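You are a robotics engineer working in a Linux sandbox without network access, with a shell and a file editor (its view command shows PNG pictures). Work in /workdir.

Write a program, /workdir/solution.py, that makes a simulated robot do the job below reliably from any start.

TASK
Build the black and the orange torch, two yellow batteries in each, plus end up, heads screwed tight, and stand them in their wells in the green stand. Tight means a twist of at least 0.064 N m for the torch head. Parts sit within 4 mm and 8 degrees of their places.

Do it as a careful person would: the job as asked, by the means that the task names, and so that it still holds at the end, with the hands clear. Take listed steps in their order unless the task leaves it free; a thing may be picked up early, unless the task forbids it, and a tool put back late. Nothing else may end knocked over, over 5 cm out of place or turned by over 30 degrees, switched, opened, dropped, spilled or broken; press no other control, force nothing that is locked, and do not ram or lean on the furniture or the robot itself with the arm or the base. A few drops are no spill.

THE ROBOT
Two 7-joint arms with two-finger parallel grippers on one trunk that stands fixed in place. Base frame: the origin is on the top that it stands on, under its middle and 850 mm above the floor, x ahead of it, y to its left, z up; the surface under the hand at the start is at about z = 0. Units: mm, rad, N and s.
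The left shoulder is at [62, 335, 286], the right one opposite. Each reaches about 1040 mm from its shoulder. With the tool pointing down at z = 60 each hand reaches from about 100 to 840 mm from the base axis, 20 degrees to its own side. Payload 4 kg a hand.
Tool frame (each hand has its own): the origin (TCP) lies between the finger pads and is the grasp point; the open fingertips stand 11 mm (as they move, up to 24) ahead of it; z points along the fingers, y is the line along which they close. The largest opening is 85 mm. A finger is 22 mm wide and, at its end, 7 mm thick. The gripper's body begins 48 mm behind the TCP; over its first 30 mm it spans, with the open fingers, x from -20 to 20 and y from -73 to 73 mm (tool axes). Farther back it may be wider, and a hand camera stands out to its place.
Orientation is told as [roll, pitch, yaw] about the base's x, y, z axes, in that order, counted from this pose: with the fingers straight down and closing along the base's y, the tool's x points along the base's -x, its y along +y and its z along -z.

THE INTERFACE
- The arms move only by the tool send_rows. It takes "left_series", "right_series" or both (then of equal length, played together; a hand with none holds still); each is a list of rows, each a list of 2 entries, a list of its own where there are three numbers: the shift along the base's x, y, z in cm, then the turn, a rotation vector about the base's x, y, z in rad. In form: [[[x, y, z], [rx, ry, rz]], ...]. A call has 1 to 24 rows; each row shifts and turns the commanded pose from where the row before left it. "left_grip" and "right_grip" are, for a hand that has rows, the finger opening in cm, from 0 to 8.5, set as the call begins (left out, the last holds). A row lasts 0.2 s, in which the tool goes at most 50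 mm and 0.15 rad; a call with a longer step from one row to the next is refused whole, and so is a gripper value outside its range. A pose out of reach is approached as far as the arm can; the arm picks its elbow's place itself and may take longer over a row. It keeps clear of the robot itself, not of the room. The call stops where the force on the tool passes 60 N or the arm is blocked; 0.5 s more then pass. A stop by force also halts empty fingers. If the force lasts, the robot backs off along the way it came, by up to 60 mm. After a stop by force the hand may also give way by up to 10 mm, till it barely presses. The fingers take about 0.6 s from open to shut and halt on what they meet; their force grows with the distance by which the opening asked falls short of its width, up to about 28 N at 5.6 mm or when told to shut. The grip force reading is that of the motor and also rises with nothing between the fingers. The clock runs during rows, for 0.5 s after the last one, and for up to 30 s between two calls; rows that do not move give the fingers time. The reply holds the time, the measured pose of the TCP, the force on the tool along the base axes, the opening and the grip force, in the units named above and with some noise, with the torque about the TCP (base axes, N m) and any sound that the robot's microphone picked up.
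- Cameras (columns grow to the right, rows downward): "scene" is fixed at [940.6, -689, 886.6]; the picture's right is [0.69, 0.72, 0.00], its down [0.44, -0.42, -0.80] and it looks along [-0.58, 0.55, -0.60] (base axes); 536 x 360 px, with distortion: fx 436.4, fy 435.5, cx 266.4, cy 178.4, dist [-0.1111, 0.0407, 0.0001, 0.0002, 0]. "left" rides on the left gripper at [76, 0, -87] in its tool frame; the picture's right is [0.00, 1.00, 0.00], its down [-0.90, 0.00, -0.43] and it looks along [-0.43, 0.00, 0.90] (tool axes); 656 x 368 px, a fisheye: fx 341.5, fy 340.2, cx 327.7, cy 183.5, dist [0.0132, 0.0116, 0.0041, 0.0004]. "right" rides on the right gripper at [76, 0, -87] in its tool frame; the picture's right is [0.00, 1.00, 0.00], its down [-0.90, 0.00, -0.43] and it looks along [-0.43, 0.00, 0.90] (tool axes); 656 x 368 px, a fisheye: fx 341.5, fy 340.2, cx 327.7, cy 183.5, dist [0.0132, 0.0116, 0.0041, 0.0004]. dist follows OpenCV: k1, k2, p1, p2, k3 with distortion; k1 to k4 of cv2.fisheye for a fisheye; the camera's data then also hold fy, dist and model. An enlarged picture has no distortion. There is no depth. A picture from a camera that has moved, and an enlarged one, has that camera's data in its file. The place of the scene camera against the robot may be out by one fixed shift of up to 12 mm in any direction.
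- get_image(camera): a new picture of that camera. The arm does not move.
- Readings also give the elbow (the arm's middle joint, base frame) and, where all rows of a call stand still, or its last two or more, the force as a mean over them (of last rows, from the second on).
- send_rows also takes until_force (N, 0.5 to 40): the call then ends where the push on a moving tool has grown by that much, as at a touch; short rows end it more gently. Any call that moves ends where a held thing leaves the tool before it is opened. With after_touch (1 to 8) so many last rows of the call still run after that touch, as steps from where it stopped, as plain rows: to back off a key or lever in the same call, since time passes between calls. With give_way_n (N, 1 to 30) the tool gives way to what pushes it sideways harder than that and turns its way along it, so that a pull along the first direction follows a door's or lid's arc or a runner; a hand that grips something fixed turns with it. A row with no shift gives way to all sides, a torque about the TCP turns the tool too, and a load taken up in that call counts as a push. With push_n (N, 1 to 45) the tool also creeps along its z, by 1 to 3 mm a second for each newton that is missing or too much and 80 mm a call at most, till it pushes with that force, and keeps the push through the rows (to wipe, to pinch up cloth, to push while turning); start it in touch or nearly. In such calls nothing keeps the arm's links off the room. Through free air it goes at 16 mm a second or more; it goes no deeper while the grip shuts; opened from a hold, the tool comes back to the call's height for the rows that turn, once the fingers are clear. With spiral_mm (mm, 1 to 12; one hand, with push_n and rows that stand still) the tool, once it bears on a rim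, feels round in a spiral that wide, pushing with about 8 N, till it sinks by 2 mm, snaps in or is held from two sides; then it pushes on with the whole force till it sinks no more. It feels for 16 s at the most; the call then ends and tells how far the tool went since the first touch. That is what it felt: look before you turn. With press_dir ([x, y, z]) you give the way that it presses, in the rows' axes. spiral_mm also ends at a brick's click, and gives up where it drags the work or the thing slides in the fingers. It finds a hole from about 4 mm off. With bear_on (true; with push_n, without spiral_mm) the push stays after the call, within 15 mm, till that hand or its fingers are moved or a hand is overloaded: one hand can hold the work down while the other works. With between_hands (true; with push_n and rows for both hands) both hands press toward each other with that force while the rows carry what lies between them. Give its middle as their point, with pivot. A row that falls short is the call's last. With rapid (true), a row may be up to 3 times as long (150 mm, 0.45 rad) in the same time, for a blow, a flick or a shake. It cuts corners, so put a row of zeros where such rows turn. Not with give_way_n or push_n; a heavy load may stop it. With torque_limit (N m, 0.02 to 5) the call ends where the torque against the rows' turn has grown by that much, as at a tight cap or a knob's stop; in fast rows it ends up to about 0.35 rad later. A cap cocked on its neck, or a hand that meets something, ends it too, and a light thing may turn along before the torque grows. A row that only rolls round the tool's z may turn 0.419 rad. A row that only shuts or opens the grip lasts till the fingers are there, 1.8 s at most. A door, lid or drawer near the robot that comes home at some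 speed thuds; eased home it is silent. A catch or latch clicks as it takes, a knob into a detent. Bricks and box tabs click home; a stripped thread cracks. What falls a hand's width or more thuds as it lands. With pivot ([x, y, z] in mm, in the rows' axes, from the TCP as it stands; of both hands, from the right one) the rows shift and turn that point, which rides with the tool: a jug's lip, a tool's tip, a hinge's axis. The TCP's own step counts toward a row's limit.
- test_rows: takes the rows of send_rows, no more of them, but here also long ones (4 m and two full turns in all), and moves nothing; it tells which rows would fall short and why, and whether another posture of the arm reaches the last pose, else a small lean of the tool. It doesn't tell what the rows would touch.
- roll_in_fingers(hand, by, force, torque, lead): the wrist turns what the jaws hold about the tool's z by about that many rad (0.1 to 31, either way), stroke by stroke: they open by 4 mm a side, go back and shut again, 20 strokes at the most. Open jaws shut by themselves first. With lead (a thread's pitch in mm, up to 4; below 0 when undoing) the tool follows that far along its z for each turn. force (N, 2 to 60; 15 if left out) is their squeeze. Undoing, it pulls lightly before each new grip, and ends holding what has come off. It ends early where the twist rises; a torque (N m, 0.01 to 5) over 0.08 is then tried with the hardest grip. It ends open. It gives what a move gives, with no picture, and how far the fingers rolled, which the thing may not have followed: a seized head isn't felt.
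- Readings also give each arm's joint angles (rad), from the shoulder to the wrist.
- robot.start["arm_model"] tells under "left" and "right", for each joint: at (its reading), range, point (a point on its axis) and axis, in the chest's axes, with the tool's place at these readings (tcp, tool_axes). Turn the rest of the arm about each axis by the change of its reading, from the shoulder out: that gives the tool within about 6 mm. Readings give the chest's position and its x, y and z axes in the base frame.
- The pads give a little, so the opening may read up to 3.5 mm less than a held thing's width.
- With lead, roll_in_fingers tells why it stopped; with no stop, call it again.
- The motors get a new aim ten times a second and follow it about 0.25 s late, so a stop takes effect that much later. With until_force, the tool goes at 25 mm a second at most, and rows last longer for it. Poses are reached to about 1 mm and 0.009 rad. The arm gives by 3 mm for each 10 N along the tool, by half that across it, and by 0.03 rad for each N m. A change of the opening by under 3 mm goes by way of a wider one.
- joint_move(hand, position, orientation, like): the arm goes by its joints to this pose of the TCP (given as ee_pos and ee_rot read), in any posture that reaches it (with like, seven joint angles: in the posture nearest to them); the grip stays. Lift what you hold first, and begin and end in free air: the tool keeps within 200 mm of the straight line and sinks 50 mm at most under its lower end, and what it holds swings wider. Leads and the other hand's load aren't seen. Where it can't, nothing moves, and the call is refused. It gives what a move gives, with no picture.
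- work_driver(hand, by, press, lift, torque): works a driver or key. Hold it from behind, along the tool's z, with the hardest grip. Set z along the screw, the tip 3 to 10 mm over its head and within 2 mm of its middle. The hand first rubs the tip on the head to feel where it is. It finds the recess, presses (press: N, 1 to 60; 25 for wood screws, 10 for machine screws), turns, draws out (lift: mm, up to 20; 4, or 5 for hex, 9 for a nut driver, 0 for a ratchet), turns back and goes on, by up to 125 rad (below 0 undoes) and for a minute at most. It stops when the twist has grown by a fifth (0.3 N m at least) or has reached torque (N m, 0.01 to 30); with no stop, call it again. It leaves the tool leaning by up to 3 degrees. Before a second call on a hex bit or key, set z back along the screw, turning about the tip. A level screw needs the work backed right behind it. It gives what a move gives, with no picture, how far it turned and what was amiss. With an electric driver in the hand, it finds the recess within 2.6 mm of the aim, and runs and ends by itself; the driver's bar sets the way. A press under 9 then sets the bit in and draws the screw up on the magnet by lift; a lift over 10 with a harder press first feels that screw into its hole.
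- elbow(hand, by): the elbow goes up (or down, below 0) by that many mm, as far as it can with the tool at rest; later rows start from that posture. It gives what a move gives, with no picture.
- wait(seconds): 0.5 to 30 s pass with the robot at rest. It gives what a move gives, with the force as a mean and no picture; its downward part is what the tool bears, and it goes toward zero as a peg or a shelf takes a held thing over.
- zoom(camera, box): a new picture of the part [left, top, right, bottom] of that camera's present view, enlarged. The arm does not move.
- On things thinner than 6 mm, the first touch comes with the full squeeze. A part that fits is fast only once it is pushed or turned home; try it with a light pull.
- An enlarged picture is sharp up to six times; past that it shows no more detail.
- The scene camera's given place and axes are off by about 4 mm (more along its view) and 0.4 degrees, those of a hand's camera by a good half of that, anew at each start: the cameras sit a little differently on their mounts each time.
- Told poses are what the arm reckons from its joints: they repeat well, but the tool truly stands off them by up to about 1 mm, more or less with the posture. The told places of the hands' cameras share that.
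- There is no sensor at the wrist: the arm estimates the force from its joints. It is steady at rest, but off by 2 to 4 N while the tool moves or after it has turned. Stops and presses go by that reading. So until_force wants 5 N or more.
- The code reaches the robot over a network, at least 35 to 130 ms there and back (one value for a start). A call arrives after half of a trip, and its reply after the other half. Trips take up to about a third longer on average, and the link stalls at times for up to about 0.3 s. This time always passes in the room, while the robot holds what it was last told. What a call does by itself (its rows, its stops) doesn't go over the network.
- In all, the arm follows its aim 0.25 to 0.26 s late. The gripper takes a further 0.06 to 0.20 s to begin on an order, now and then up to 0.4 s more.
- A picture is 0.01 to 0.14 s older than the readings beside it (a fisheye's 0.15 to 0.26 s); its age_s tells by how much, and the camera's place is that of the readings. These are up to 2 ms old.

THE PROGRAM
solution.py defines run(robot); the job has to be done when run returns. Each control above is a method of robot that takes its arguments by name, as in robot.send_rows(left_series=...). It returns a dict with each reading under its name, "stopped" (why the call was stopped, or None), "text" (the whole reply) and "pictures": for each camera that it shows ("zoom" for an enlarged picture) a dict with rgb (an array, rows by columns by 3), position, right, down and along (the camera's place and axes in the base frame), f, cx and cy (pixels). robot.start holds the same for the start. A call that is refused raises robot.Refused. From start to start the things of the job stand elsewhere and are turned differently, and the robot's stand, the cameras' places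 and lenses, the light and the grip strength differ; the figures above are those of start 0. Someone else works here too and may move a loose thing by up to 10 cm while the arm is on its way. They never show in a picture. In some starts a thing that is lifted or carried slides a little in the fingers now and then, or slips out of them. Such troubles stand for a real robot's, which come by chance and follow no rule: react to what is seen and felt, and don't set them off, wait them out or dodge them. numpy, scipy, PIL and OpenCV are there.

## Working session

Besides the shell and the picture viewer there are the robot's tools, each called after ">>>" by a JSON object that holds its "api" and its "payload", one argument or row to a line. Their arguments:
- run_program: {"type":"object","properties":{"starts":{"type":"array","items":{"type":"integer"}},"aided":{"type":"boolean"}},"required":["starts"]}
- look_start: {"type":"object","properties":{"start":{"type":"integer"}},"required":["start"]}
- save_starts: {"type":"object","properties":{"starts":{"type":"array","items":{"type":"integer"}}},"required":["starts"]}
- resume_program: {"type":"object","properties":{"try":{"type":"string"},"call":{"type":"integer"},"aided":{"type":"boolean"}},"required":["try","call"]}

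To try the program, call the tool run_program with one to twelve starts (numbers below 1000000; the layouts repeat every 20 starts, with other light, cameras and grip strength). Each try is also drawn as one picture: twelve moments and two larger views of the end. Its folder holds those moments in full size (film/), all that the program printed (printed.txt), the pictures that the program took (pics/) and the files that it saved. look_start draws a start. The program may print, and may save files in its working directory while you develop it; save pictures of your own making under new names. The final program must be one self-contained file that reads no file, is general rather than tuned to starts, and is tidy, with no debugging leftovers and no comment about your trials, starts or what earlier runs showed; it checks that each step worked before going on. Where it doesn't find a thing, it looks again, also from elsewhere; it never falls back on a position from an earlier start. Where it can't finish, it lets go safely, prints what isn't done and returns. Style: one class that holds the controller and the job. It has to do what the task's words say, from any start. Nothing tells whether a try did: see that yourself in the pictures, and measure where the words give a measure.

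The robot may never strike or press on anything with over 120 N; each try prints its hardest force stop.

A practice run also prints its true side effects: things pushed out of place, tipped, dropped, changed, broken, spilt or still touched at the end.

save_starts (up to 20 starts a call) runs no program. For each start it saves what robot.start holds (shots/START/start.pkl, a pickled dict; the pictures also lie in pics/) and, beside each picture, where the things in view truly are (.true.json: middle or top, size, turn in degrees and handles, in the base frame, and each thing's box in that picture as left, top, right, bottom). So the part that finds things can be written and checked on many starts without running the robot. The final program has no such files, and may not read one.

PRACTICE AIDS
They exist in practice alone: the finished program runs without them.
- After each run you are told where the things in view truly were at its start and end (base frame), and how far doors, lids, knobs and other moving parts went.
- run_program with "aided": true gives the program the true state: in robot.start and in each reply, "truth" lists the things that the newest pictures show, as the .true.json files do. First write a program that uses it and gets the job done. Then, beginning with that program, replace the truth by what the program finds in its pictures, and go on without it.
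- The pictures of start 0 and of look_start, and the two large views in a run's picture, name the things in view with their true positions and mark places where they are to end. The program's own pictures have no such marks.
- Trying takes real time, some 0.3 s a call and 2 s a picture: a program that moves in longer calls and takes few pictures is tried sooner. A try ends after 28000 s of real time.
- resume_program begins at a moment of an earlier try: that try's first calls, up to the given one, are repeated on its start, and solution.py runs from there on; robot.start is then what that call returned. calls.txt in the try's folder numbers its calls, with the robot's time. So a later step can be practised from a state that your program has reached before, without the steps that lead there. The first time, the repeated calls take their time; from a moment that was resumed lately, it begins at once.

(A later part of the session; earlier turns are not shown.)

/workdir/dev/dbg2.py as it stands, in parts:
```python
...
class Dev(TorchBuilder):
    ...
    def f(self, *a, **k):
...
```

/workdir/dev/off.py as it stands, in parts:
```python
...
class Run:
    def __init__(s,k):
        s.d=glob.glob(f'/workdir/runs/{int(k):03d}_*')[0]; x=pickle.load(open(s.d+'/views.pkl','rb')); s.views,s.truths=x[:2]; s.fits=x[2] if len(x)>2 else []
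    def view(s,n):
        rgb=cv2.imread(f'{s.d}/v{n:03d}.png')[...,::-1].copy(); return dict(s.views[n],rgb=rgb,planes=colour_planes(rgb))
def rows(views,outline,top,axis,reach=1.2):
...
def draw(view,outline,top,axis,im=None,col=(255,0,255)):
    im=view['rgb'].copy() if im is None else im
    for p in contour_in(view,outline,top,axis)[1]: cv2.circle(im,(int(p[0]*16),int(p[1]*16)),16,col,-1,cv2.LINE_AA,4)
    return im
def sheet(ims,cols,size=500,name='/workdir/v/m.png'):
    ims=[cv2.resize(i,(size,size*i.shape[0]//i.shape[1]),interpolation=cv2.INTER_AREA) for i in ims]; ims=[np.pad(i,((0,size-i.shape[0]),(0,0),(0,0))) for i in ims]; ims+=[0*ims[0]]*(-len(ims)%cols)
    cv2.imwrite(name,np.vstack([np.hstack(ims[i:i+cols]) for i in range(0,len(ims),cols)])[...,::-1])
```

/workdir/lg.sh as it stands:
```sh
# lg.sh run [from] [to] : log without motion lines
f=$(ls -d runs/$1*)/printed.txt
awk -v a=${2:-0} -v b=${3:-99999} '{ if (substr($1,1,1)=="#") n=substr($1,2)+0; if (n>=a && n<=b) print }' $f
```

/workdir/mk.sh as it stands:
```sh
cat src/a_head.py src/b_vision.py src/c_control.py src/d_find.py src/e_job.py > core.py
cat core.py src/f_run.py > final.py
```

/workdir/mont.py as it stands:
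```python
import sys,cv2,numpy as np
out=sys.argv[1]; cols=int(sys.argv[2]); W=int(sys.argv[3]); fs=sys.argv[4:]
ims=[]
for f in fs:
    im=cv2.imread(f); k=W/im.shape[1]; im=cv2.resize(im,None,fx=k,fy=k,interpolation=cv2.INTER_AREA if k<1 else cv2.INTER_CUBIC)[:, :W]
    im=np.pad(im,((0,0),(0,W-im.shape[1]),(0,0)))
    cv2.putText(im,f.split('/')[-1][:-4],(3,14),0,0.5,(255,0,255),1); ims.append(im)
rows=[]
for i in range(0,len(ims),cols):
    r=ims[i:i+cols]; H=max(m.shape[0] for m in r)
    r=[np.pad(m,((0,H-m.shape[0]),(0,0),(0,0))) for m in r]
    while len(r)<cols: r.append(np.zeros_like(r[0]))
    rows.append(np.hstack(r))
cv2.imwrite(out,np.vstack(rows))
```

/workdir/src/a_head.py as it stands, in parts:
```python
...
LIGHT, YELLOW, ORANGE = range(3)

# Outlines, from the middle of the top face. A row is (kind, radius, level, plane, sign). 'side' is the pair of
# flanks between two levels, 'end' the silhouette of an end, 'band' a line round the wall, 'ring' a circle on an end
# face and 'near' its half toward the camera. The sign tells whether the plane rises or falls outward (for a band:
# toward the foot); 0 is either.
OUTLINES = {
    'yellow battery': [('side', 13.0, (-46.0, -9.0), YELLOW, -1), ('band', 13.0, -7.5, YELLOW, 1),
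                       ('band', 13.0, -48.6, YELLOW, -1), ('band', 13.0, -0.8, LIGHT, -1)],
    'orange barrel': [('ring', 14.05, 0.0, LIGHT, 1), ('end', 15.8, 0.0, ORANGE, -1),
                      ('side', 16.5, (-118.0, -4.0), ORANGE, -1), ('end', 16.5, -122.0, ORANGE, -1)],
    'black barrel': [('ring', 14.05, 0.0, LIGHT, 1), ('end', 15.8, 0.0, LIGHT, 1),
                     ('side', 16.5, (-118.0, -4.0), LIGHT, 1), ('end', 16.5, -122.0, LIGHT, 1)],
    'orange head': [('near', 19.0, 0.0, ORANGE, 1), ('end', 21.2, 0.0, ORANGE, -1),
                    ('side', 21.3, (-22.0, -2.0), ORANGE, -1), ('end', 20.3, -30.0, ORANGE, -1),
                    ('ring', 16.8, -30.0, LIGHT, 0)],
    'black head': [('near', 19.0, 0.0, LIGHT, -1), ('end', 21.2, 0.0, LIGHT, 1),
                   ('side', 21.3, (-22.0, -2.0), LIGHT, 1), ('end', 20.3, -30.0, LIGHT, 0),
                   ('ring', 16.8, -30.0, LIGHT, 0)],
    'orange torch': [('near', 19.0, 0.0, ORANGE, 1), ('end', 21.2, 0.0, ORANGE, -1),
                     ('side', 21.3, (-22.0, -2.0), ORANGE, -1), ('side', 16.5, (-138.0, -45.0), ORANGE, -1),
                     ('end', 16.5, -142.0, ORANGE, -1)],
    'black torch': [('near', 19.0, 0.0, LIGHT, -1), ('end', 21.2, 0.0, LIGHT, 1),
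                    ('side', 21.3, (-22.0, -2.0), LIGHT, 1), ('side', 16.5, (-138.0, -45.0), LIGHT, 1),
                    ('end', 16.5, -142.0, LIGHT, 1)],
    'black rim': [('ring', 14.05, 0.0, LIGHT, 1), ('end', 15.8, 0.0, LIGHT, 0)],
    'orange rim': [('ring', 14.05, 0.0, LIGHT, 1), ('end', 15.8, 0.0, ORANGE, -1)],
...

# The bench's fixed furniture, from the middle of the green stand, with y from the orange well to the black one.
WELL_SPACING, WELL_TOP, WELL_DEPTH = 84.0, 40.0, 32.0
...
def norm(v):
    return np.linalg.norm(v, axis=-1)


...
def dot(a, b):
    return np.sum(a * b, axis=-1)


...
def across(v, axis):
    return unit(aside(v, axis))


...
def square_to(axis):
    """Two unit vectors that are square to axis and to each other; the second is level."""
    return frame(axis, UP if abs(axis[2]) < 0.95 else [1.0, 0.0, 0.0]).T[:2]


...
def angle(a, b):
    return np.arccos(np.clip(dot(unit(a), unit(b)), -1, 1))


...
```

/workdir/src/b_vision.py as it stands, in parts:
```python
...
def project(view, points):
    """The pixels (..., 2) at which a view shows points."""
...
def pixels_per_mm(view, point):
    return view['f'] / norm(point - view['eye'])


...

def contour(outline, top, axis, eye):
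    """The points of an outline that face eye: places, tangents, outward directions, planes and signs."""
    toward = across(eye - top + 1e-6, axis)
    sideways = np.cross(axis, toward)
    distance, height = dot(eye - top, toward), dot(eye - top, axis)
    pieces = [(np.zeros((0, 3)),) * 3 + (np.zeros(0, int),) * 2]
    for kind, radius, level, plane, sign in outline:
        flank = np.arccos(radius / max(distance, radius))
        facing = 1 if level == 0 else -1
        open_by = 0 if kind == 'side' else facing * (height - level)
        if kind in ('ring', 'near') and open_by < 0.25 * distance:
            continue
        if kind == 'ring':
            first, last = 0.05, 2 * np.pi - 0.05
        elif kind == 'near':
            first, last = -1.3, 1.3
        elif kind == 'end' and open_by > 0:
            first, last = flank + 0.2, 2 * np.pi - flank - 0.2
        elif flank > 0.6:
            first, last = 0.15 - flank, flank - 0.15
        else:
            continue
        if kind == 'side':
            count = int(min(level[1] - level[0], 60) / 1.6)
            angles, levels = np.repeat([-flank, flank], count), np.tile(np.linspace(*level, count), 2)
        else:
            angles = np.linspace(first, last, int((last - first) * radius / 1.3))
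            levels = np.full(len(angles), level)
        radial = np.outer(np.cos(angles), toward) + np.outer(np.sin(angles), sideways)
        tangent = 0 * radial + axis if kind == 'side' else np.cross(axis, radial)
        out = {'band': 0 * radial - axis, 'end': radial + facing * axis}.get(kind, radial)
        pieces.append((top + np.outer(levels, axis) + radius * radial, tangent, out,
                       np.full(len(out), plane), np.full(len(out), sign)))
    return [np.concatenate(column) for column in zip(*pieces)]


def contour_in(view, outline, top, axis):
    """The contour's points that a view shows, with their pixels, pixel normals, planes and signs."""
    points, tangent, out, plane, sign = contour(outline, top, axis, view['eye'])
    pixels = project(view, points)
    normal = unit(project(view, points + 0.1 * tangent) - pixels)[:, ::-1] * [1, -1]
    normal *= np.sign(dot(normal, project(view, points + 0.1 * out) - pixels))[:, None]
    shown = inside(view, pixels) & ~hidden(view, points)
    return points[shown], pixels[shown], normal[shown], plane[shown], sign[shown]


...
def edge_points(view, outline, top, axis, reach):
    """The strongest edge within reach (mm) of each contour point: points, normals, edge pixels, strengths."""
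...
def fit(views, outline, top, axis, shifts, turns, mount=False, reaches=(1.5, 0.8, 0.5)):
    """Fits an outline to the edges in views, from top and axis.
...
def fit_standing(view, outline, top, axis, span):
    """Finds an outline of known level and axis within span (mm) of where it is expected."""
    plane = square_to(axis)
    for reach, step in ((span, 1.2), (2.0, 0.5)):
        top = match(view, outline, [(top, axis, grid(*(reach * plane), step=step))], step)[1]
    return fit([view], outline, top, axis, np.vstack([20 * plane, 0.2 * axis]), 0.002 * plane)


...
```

View /workdir/v/m.png

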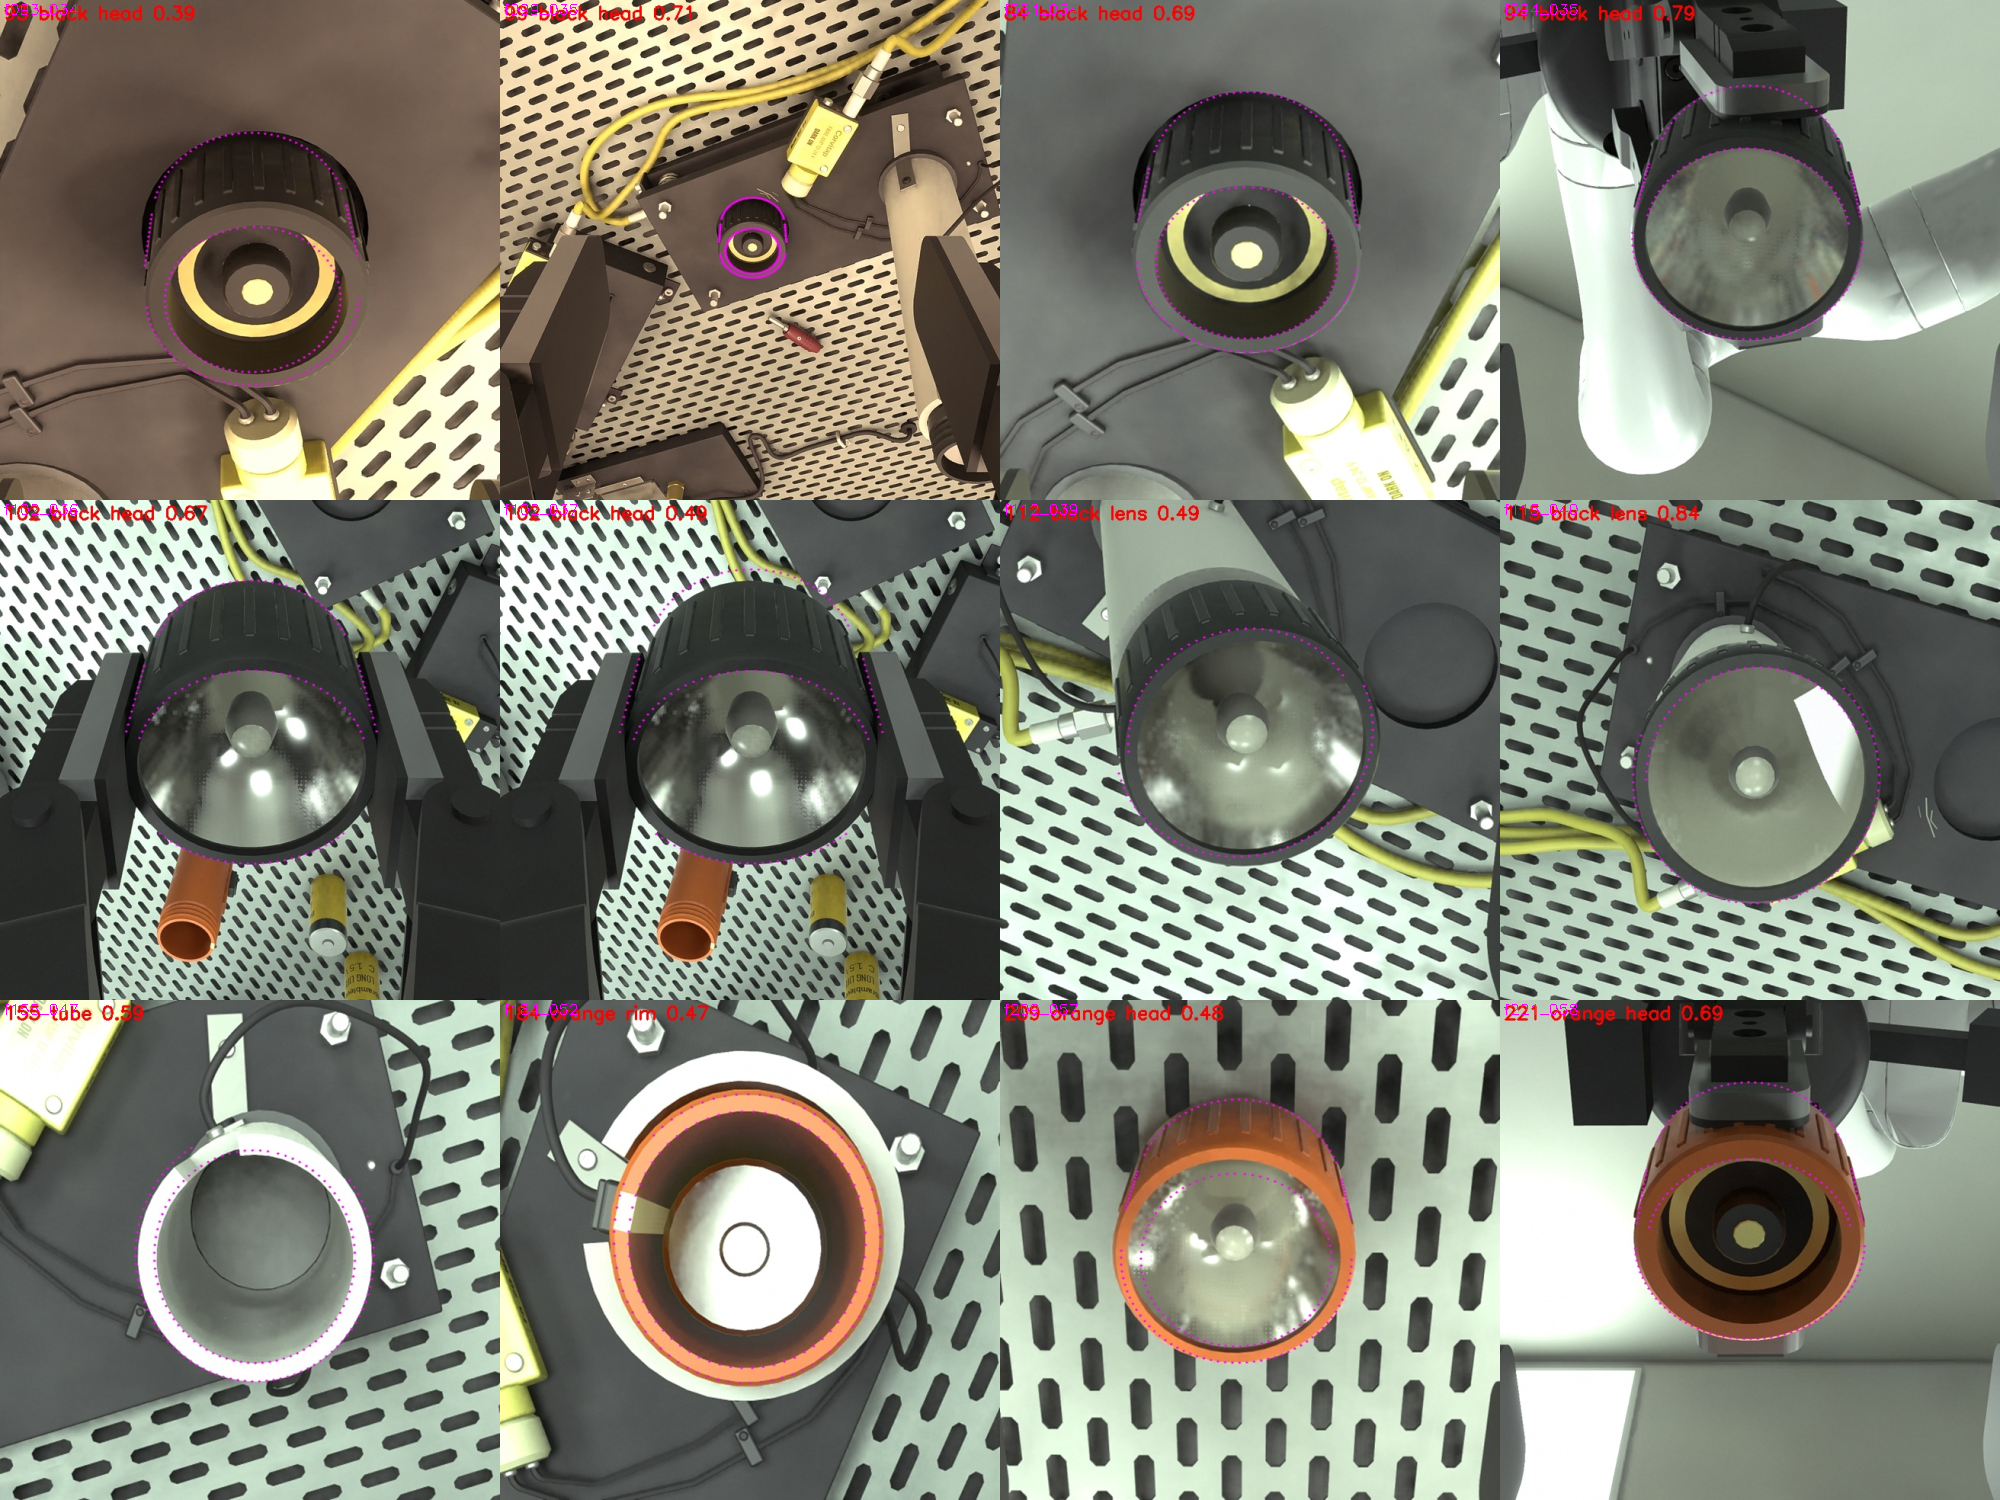

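```bash
cd /workdir && sed -i "s|s.d=glob.glob(f'/workdir/runs/{int(k):03d}_\*')\[0\]|s.d=glob.glob(f'/workdir/runs/{k}*')[0]|" dev/off.py && sh lg.sh 013_start22 0 40 | cut -c1-150 | grep -v "= False\|= True" | sed 's/\[<.*//' ; cd runs/013_start22; ls v0[0-4]*; 
```

```text
#1 t2         send l n9 p[289.7, -32.0, 324.0] F[1.7, -0.6, -0.7] w85.1 g0.1  
#2 t3         send r n2 p[290.1, -320.4, 417.8] F[1.5, 0.1, 0.1] w85.1 g0.1  
#2 t3 spot_wells right
#4 t3       fit orange well top [ 444.89 -415.58   40.09] axis [-0.  0.  1.] share 0.89 n 219
#4 t3       fit black well top [ 445.58 -331.05   40.1 ] axis [-0.  0.  1.] share 0.81 n 220
#4 t3  = [[ 444.89 -415.58   40.09] [ 445.58 -331.05   40.1 ]]
#4 t3 search 
#5 t3  recognise left [ 228. -148.   25.] 
#6 t3       fit orange barrel top [ 224.98 -123.93  121.96] axis [-0.  0.  1.] share 0.82 n 208
#6 t3  recognise left [668. 652.  25.] 
#7 t3  recognise left [ 264. -256.   25.] 
#8 t3       fit orange head top [ 268.84 -277.6    30.04] axis [ 0. -0.  1.] share 0.51 n 150
#8 t3       fit orange head top [ 269.07 -278.5     0.07] axis [-0.  0. -1.] share 0.47 n 191
#8 t3  recognise left [ 390. -258.   25.] 
#9 t3       fit yellow battery top [ 397.22 -266.36   49.99] axis [-0.  0.  1.] share 0.72 n 127
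#9 t3  recognise left [268. 248.  25.] 
#10 t3  recognise left [274. 220.  25.] 
#11 t3  recognise left [284.  28.  25.] 
#12 t3       fit yellow battery top [281.98  49.55  50.  ] axis [-0. -0.  1.] share 0.69 n 121
#12 t3  recognise left [284. 192.  25.] 
#13 t3  recognise left [262. 276.  25.] 
#14 t3  recognise left [ 204. -192.   25.] 
#15 t3       fit yellow battery top [ 205.39 -204.93   49.98] axis [0. 0. 1.] share 0.89 n 124
#15 t3  recognise left [290. 164.  25.] 
#17 t3  recognise right [290.  12.  25.] 
#18 t3  recognise right [294. 192.  25.] 
#20 t15         send l n18 p[280.5, 578.7, 300.1] F[3.4, -1.5, -1.5] w85.1 g0.0  
#21 t20         send r n24 p[301.8, -285.7, 310.1] F[-0.1, -0.3, -0.6] w85.1 g0.1  
#22 t22         send r n4 p[303.3, -281.5, 295.1] F[2.3, -0.7, 1.7] w85.1 g0.1  
#23 t22  recognise right [  42. -132.   25.] 
#24 t22       fit yellow battery top [  31.02 -127.78   49.98] axis [0. 0. 1.] share 0.46 n 127
#24 t22  recognise right [300.   4.  25.] 
#25 t22  recognise right [288. 224.  25.] 
#26 t22  recognise right [332. -58.  25.] 
#28 t26         send r n8 p[303.7, 0.5, 295.0] F[1.8, -1.9, 1.0] w85.1 g0.0  
#29 t26  recognise right [336. -76.  25.] 
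#30 t26  recognise right [344. 618.  25.] 
#31 t26  recognise right [342. 550.  25.] 
#33 t33         send r n24 p[316.2, -167.1, 294.5] F[-0.4, 0.0, 0.8] w85.1 g0.1  
#34 t34         send r n1 p[316.7, -170.2, 295.4] F[-1.1, -1.5, -0.1] w85.1 g0.0  
#36 t36         send r n7 p[304.8, 53.3, 294.5] F[-2.8, -1.4, 1.8] w85.1 g0.2  
#37 t36  recognise right [270. 254.  25.] 
#38 t36  recognise right [266. 282.  25.] 
#39 t36  recognise right [294. 168.  25.] 
#40 t36  recognise right [286.  26.  25.] 
v003.png
v004.png
v005.png
v006.png
v007.png
v008.png
v009.png
v010.png
v011.png
v012.png
v013.png
v014.png
v015.png
v016.png
v017.png
v018.png
v019.png
v023.png
v024.png
v025.png
v026.png
v027.png
v029.png
v030.png
v031.png
v032.png
v035.png
v037.png
v038.png
v039.png
v040.png
v041.png
v042.png
v043.png
v044.png
v045.png
v046.png
v047.png
v048.png
```

```bash
cd /workdir/runs/013_start22 && python3 ../../mont.py ../../v/m.png 3 656 f024_* f048_* f008_00[4-5]* v035.png f015_*
```

```text
(no output)
```

View /workdir/v/m.png

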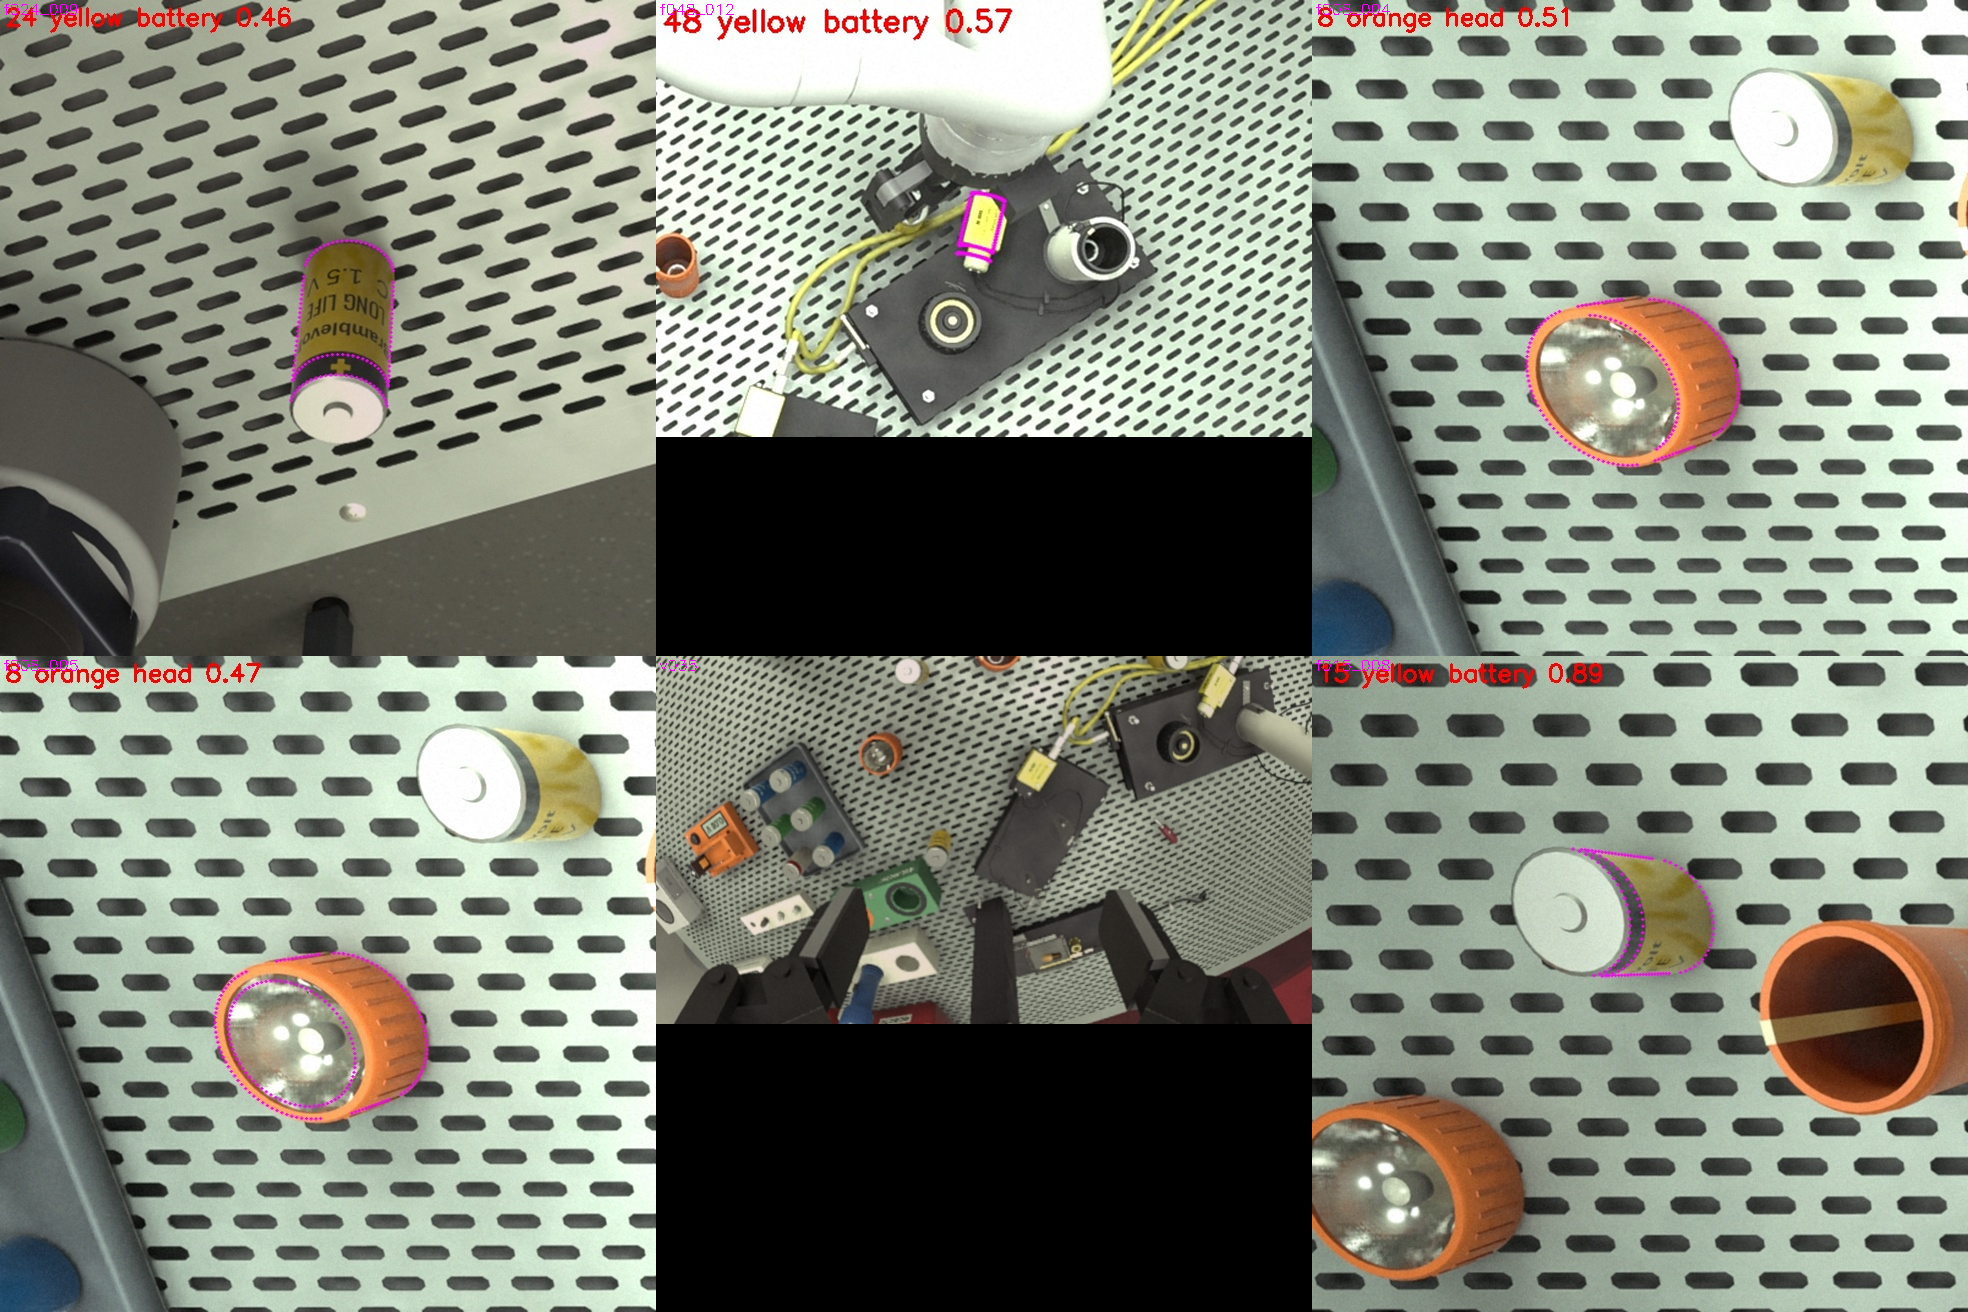

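```bash
cd /workdir && python3 - <<'E'
s=open('src/b_vision.py').read()
a=s.index("def contour(outline"); b=s.index("def contour_in(")
s=s[:a]+'''def contour(outline, top, axis, eye):
    """The points of an outline that face eye: places, tangents, outward directions, planes and signs."""
    toward = across(eye - top + 1e-6, axis)
    sideways = np.cross(axis, toward)
    distance, height = dot(eye - top, toward), dot(eye - top, axis)
    pieces = [(np.zeros((0, 3)),) * 3 + (np.zeros(0, int),) * 2]
    for kind, radius, level, plane, sign, *more in outline:
        flank = np.arccos(radius / max(distance, radius))
        facing = 1 if level > -12 else -1
        face_shows = facing * (height - level) > 0.25 * distance
        if kind == 'ring' and face_shows:
            first, last = 0.05, 2 * np.pi - 0.05
        elif kind == 'near' and face_shows:
            first, last = -1.3, 1.3
        elif kind == 'end' and facing * (height - level) > 0:
            first, last = flank + 0.2, 2 * np.pi - flank - 0.2
        elif kind in ('end', 'band', 'side') and flank > 0.6:
            first, last = 0.15 - flank, flank - 0.15
        else:
            continue
        if kind == 'side':
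            count = int(min(level - more[0], 60) / 1.6)
            angles, levels = np.repeat([-flank, flank], count), np.tile(np.linspace(level, more[0], count), 2)
        else:
            angles = np.linspace(first, last, int((last - first) * max(radius, 6) / 1.3))
            levels = np.full(len(angles), level)
        radial = np.outer(np.cos(angles), toward) + np.outer(np.sin(angles), sideways)
        if kind == 'ring' and more:
            depth, mouth = more
            sight = radius * radial + (distance * toward - radius * radial) * depth / abs(height - level)
            radial, levels = radial[norm(sight) < mouth], levels[norm(sight) < mouth]
        tangent = 0 * radial + axis if kind == 'side' else np.cross(axis, radial)
        out = {'band': 0 * radial - axis, 'end': radial + facing * axis}.get(kind, radial)
        pieces.append((top + np.outer(levels, axis) + radius * radial, tangent, out,
                       np.full(len(out), plane), np.full(len(out), sign)))
    return [np.concatenate(column) for column in zip(*pieces)]


'''+s[b:]
open('src/b_vision.py','w').write(s)
s=open('src/a_head.py').read()
a=s.index("# Outlines, from"); b=s.index("# The bench's fixed")
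s=s[:a]+'''# Outlines, from the middle of the top face. A row is (kind, radius, level, plane, sign). 'side' is the pair of
# flanks, down to a further level; 'end' the silhouette of an end; 'band' a line round the wall; 'ring' a circle on
# an end face, or as deep in a recess as told, with the radius of its mouth; and 'near' a ring's half toward the
# camera. The sign tells whether the plane rises or falls outward (for a band: toward the foot); 0 is either.
OUTLINES = {
    'yellow battery': [('ring', 12.3, -1.0, LIGHT, -1), ('side', 13.0, -9.0, YELLOW, -1, -46.0),
                       ('band', 13.0, -7.5, YELLOW, 1), ('band', 13.0, -48.6, YELLOW, -1)],
    'black well': [('ring', 19.4, 0.0, LIGHT, -1), ('ring', 27.0, 0.0, LIGHT, 1)],
    'orange well': [('ring', 19.3, 0.0, ORANGE, 1), ('ring', 27.0, 0.0, ORANGE, -1)],
    'tube': [('ring', 17.4, 0.0, LIGHT, 1), ('end', 20.8, 0.0, LIGHT, -1)],
}
for name, paint, fall in (('black', LIGHT, 1), ('orange', ORANGE, -1)):
    OUTLINES[name + ' rim'] = [('ring', 14.05, 0.0, LIGHT, 1), ('end', 15.8, 0.0, paint, fall)]
    OUTLINES[name + ' barrel'] = OUTLINES[name + ' rim'] + [
        ('side', 16.5, -4.0, paint, fall, -118.0), ('end', 16.5, -122.0, paint, fall)]
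    OUTLINES[name + ' lens'] = [('near', 19.0, 0.0, paint, -fall), ('ring', 19.0, -2.0, paint, -fall, 2.0, 18.9),
                                ('end', 21.0, 0.0, paint, fall), ('side', 21.3, -2.0, paint, fall, -22.0)]
    OUTLINES[name + ' head'] = OUTLINES[name + ' lens'] + [
        ('end', 20.3, -30.0, paint, fall), ('ring', 16.8, -30.0, LIGHT, 0),
        ('ring', 11.8, -20.0, LIGHT, 1, 10.0, 16.3), ('ring', 3.0, -25.0, LIGHT, -1, 5.0, 16.3)]
    OUTLINES[name + ' torch'] = OUTLINES[name + ' lens'] + [
        ('side', 16.5, -45.0, paint, fall, -138.0), ('end', 16.5, -142.0, paint, fall)]

'''+s[b:]
open('src/a_head.py','w').write(s)
E
sh mk.sh
cat > dev/t7.py <<'E'
from off import *
import collections
runs=[Run(k) for k in sys.argv[2:]]
def collect(names):
    D=[]
    for r in runs:
        last={}
        cal=max(n for n,name,t,a,sh,nv in r.fits if nv>1)
        for n,name,t,a,sh,nv in r.fits:
            if name in names and nv==1 and n>cal and (n not in last or sh>last[n][3]): last[n]=(name,t,a,sh)
        for n,(name,t,a,sh) in last.items():
            v=r.view(n)
            if 'tcp' in v and norm(v['eye']-t)<260 and sh>.33: D.append((r.d[-11:],n,v,name,t,a))
    return D
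def tune(names,free):
    D=collect(names)
    for it in range(3):
        A=[];b=[];W=[]; key={}
        out=[]
        for i,(rd,n,v,name,t,a) in enumerate(D):
            held=norm(v['tcp']-t)<32
            o=OUTLINES[name]
            pl=square_to(a)
            if held or abs(a[2])<.7: f=fit([v],o,t,a,np.vstack([3*pl,3*a]),.03*pl)
            else: f=fit_standing(v,o,t,a,3)
            D[i]=(rd,n,v,name,f.top,f.axis); t,a=f.top,f.axis; s=pixels_per_mm(v,t)
            if it==2: print(rd,n,name,'held' if held else '',t,a,f'{f.share:.2f} ang {np.degrees(angle(v["eye"]-t,a)):.0f}',rows([v],o,t,a,.9)); out.append(draw(v,o,t,a))
            for j,row in enumerate(o):
                if len(contour_in(v,[row],t,a)[0])==0: continue
                p,nn,fo,st=edge_points(v,[row],t,a,.9); g=st>.04; p,nn,fo=p[g],nn[g],fo[g]
                d=lambda w: dot(project(v,p+.1*w)-project(v,p),nn)*10/s
                cols={('r',j):d(across(p-t,a)),(i,0):d(pl[0]),(i,1):d(pl[1])}
                if row[0]!='side': cols[('l',j)]=d(a)
                if held: cols[(i,2)]=d(a)
                for k in cols: key.setdefault(k,len(key))
                A.append(cols); b.append(dot(fo-project(v,p),nn)/s)
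        M=np.zeros((sum(map(len,b)),len(key))); k0=0
        for cols,bb in zip(A,b):
            for k,c in cols.items(): M[k0:k0+len(bb),key[k]]=c
            k0+=len(bb)
        b=np.concatenate(b); w=np.ones(len(b)); P=np.diag([(3 if k[0] in 'rl' else .3) if isinstance(k[0],str) else .3 for k in key])
        for _ in range(8):
            x=np.linalg.lstsq(np.vstack([M*w[:,None]/.3,P]),np.r_[b*w/.3,np.zeros(len(key))],rcond=None)[0]; w=1/np.sqrt(1+((b-M@x)/.15)**2)
        if it<2:
          for name in names:
            o=OUTLINES[name]
            for j,row in enumerate(o):
                row=list(row); row[1]=round(row[1]+(x[key['r',j]] if ('r',j) in key else 0),2); row[2]=round(row[2]+(x[key['l',j]] if ('l',j) in key else 0),2); o[j]=tuple(map(lambda z: float(z) if isinstance(z,np.floating) else z,row))
    print(OUTLINES[names[0]]); sheet(out[:20],5,400)
tune(sys.argv[1].split(','),None)
E
python3 dev/t7.py "yellow battery" 013_start21 013_start22 013_start35 | cut -c1-260
```

```text
013_start21 42 yellow battery  [260.67 121.85  50.  ] [-0. -0.  1.] 0.89 ang 35 ring12.55@-0.77: n59 +0.06 ±0.13 s0.20 | side12.86@-9.0: n46 +0.12 ±0.06 s0.11 | band12.69@-8.16: n25 -0.00 ±0.00 s0.17 | band12.71@-48.33: n25 -0.20 ±0.13 s0.16
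013_start21 49 yellow battery held [399.98 150.48 309.11] [ 0.08 -0.16  0.98] 0.87 ang 51 ring12.55@-0.77: n33 -0.02 ±0.06 s0.29 | side12.86@-9.0: n26 -0.08 ±0.09 s0.12 | band12.69@-8.16: n24 +0.05 ±0.06 s0.20 | band12.71@-48.33: n24 -0.02 ±0.06 s0.23
013_start21 61 yellow battery  [ 270.13 -201.61   49.84] [-0.  0.  1.] 0.85 ang 26 ring12.55@-0.77: n59 -0.04 ±0.17 s0.21 | side12.86@-9.0: n46 -0.07 ±0.09 s0.07 | band12.69@-8.16: n24 -0.04 ±0.06 s0.16 | band12.71@-48.33: n24 -0.30 ±0.03 s0.10
013_start21 70 yellow battery held [419.94 197.36 308.64] [ 0.06 -0.14  0.99] 0.97 ang 39 ring12.55@-0.77: n28 +0.01 ±0.06 s0.40 | side12.86@-9.0: n24 -0.05 ±0.06 s0.10 | band12.69@-8.16: n24 +0.01 ±0.00 s0.25 | band12.71@-48.33: n24 +0.01 ±0.06 s0.20
013_start21 168 yellow battery  [ 217.74 -196.4    49.85] [0. 0. 1.] 0.81 ang 34 ring12.55@-0.77: n59 -0.02 ±0.13 s0.27 | side12.86@-9.0: n46 -0.08 ±0.13 s0.12 | band12.69@-8.16: n25 -0.02 ±0.00 s0.18 | band12.71@-48.33: n25 -0.27 ±0.13 s0.16
013_start21 175 yellow battery held [399.71 152.78 306.82] [ 0.06 -0.1   0.99] 0.96 ang 52 ring12.55@-0.77: n35 -0.06 ±0.06 s0.41 | side12.86@-9.0: n27 -0.06 ±0.06 s0.17 | band12.69@-8.16: n25 +0.01 ±0.06 s0.31 | band12.71@-48.33: n25 +0.01 ±0.06 s0.25
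013_start21 188 yellow battery  [ 204.46 -278.75   50.  ] [-0. -0.  1.] 0.88 ang 24 ring12.55@-0.77: n59 +0.12 ±0.06 s0.14 | side12.86@-9.0: n46 +0.01 ±0.06 s0.08 | band12.69@-8.16: n24 +0.01 ±0.00 s0.13 | band12.71@-48.33: n24 -0.05 ±0.06 s0.08
013_start21 196 yellow battery held [346.54 205.4  307.86] [ 0.09 -0.13  0.99] 0.93 ang 39 ring12.55@-0.77: n26 +0.01 ±0.06 s0.33 | side12.86@-9.0: n22 +0.07 ±0.06 s0.11 | band12.69@-8.16: n23 +0.01 ±0.06 s0.21 | band12.71@-48.33: n24 +0.01 ±0.11 s0.16
013_start22 73 yellow battery  [282.87  49.93  50.01] [-0. -0.  1.] 0.86 ang 26 ring12.55@-0.77: n59 +0.08 ±0.12 s0.32 | side12.86@-9.0: n46 +0.14 ±0.12 s0.08 | band12.69@-8.16: n24 -0.04 ±0.06 s0.19 | band12.71@-48.33: n24 -0.18 ±0.14 s0.14
013_start22 82 yellow battery held [458.16 146.63 310.06] [ 0.05 -0.13  0.99] 0.99 ang 40 ring12.55@-0.77: n26 +0.02 ±0.06 s0.38 | side12.86@-9.0: n24 -0.04 ±0.06 s0.11 | band12.69@-8.16: n23 -0.04 ±0.06 s0.29 | band12.71@-48.33: n24 +0.02 ±0.06 s0.23
013_start35 51 yellow battery  [244.24 -13.62  50.02] [0. 0. 1.] 0.86 ang 26 ring12.55@-0.77: n59 +0.02 ±0.12 s0.26 | side12.86@-9.0: n46 +0.02 ±0.06 s0.07 | band12.69@-8.16: n24 +0.02 ±0.06 s0.12 | band12.71@-48.33: n24 -0.03 ±0.06 s0.11
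013_start35 59 yellow battery held [356.03 193.36 310.7 ] [ 0.07 -0.11  0.99] 0.95 ang 40 ring12.55@-0.77: n26 -0.04 ±0.06 s0.48 | side12.86@-9.0: n25 -0.04 ±0.06 s0.10 | band12.69@-8.16: n23 +0.02 ±0.00 s0.24 | band12.71@-48.33: n24 -0.04 ±0.06 s0.18
013_start35 73 yellow battery  [169.59  -1.49  50.01] [0. 0. 1.] 0.89 ang 26 ring12.55@-0.77: n59 -0.04 ±0.17 s0.26 | side12.86@-9.0: n46 +0.02 ±0.06 s0.07 | band12.69@-8.16: n24 +0.02 ±0.06 s0.12 | band12.71@-48.33: n24 -0.04 ±0.06 s0.11
013_start35 80 yellow battery held [357.19 191.19 309.7 ] [ 0.08 -0.1   0.99] 0.99 ang 40 ring12.55@-0.77: n26 -0.04 ±0.06 s0.47 | side12.86@-9.0: n21 -0.04 ±0.06 s0.10 | band12.69@-8.16: n23 +0.02 ±0.06 s0.24 | band12.71@-48.33: n24 -0.04 ±0.06 s0.19
[('ring', 12.55, -0.77, 0, -1), ('side', 12.86, -9.0, 1, -1, -46.0), ('band', 12.69, -8.16, 1, 1), ('band', 12.71, -48.33, 1, -1)]
```

```bash
cd /workdir && python3 dev/t7.py "black head,black lens" 013_start21 013_start35 | sed 's/@[-0-9.]*//g' | cut -c1-330
```

```text
013_start21 84 black head  [372.81  75.17  36.02] [ 0. -0. -1.] 0.72 ang 151 near18.72: n0  | ring18.75: n0  | end21.19: n38 +0.01 ±0.25 s0.36 | side21.3: n24 -0.53 ±0.29 s0.25 | end20.67: n50 -0.15 ±0.25 s0.05 | ring17.09: n81 -0.15 ±0.00 s0.25 | ring12.45: n43 -0.07 ±0.08 s0.40 | ring3.0: n28 +0.01 ±0.08 s0.32
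013_start21 94 black head  [381.24 -67.31 329.98] [ 0.01 -1.    0.01] 0.89 ang 27 near18.72: n37 +0.02 ±0.07 s0.27 | ring18.75: n55 +0.09 ±0.07 s0.32 | end21.19: n53 -0.05 ±0.07 s0.37 | side21.3: n24 +0.44 ±0.21 s0.49 | end20.67: n36 -0.12 ±0.21 s0.08 | ring17.09: n0  | ring12.45: n0  | ring3.0: n0 
013_start21 102 black head held [355.04  92.51 287.94] [ 0.08 -0.1   0.99] 0.79 ang 40 near18.72: n35 +0.02 ±0.07 s0.09 | ring18.75: n31 -0.05 ±0.00 s0.48 | end21.19: n29 +0.02 ±0.07 s0.43 | side21.3: n24 +0.51 ±0.36 s0.15 | end20.67: n36 +0.08 ±0.20 s0.42 | ring17.09: n0  | ring12.45: n0  | ring3.0: n0 
013_start21 112 black lens  [393.38 160.34 244.15] [ 0.07 -0.12  0.99] 0.77 ang 24 near18.72: n37 -0.09 ±0.12 s0.03 | ring18.75: n57 +0.04 ±0.06 s0.28 | end21.19: n54 -0.03 ±0.06 s0.34 | side21.3: n24 +0.60 ±0.03 s0.25
013_start21 115 black lens  [393.43 160.47 244.21] [ 0.07 -0.12  0.99] 0.91 ang 11 near18.72: n37 -0.02 ±0.07 s0.14 | ring18.75: n89 -0.02 ±0.00 s0.26 | end21.19: n71 +0.05 ±0.07 s0.27 | side21.3: n24 +0.05 ±0.07 s0.12
013_start21 125 black lens  [392.72 160.68 241.12] [ 0.07 -0.12  0.99] 0.88 ang 10 near18.72: n37 -0.08 ±0.07 s0.09 | ring18.75: n89 -0.08 ±0.07 s0.21 | end21.19: n74 -0.01 ±0.07 s0.09 | side21.3: n24 +0.06 ±0.17 s0.11
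013_start21 143 black lens  [ 445.19 -285.7   149.8 ] [-0. -0.  1.] 0.44 ang 23 near18.72: n37 +0.53 ±0.12 s0.12 | ring18.75: n57 -0.03 ±0.19 s0.26 | end21.19: n54 -0.09 ±0.19 s0.25 | side21.3: n24 -0.34 ±0.16 s0.47
013_start35 93 black head  [373.15 177.44  36.34] [-0.  0. -1.] 0.74 ang 150 near18.72: n0  | ring18.75: n0  | end21.19: n38 +0.16 ±0.38 s0.37 | side21.3: n24 -0.06 ±0.59 s0.29 | end20.67: n50 +0.11 ±0.34 s0.04 | ring17.09: n81 +0.03 ±0.08 s0.28 | ring12.45: n41 +0.03 ±0.00 s0.47 | ring3.0: n28 +0.03 ±0.00 s0.34
013_start35 102 black head  [372.56 177.06  36.28] [ 0. -0. -1.] 0.74 ang 151 near18.72: n0  | ring18.75: n0  | end21.19: n38 +0.31 ±0.29 s0.34 | side21.3: n24 -0.15 ±0.29 s0.26 | end20.67: n50 +0.10 ±0.21 s0.05 | ring17.09: n81 +0.02 ±0.00 s0.28 | ring12.45: n43 +0.02 ±0.00 s0.47 | ring3.0: n28 +0.02 ±0.00 s0.38
013_start35 111 black head  [372.47 177.67  36.33] [ 0.  0. -1.] 0.74 ang 151 near18.72: n0  | ring18.75: n0  | end21.19: n38 +0.27 ±0.33 s0.36 | side21.3: n24 -0.19 ±0.46 s0.29 | end20.67: n50 +0.10 ±0.33 s0.04 | ring17.09: n81 +0.02 ±0.08 s0.29 | ring12.45: n43 +0.02 ±0.00 s0.47 | ring3.0: n28 +0.02 ±0.00 s0.36
013_start35 129 black head  [372.45 177.15  36.24] [ 0. -0. -1.] 0.74 ang 151 near18.72: n0  | ring18.75: n0  | end21.19: n38 +0.35 ±0.33 s0.36 | side21.3: n24 -0.32 ±0.33 s0.28 | end20.67: n50 +0.10 ±0.29 s0.05 | ring17.09: n81 +0.02 ±0.08 s0.28 | ring12.45: n43 +0.02 ±0.00 s0.47 | ring3.0: n28 +0.02 ±0.00 s0.36
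013_start35 139 black head  [382.93   0.68 328.49] [ 0.34  0.94 -0.05] 0.78 ang 22 near18.72: n37 -0.01 ±0.34 s0.16 | ring18.75: n59 +0.06 ±0.07 s0.32 | end21.19: n55 -0.08 ±0.07 s0.26 | side21.3: n24 +0.13 ±0.07 s0.32 | end20.67: n34 -0.01 ±0.27 s0.05 | ring17.09: n0  | ring12.45: n0  | ring3.0: n0 
013_start35 147 black head held [331.87 297.37 288.27] [ 0.03 -0.08  1.  ] 0.89 ang 45 near18.72: n32 +0.02 ±0.03 s0.21 | ring18.75: n34 -0.11 ±0.00 s0.34 | end21.19: n29 +0.09 ±0.07 s0.41 | side21.3: n8 +0.09 ±0.79 s0.12 | end20.67: n37 +0.02 ±0.13 s0.35 | ring17.09: n0  | ring12.45: n0  | ring3.0: n0 
013_start35 158 black lens  [395.75 259.97 244.82] [ 0.07 -0.12  0.99] 0.67 ang 24 near18.72: n37 -0.21 ±0.25 s0.03 | ring18.75: n57 -0.02 ±0.00 s0.26 | end21.19: n54 +0.04 ±0.06 s0.27 | side21.3: n24 +0.54 ±0.06 s0.44
[('near', 18.72, -0.6, 0, -1), ('ring', 18.75, -1.24, 0, -1, 2.0, 18.9), ('end', 21.19, 0.1, 0, 1), ('side', 21.3, -2.0, 0, 1, -22.0), ('end', 20.67, -30.35, 0, 1), ('ring', 17.09, -30.57, 0, 0), ('ring', 12.45, -19.97, 0, 1, 10.0, 16.3), ('ring', 3.0, -26.28, 0, -1, 5.0, 16.3)]
```

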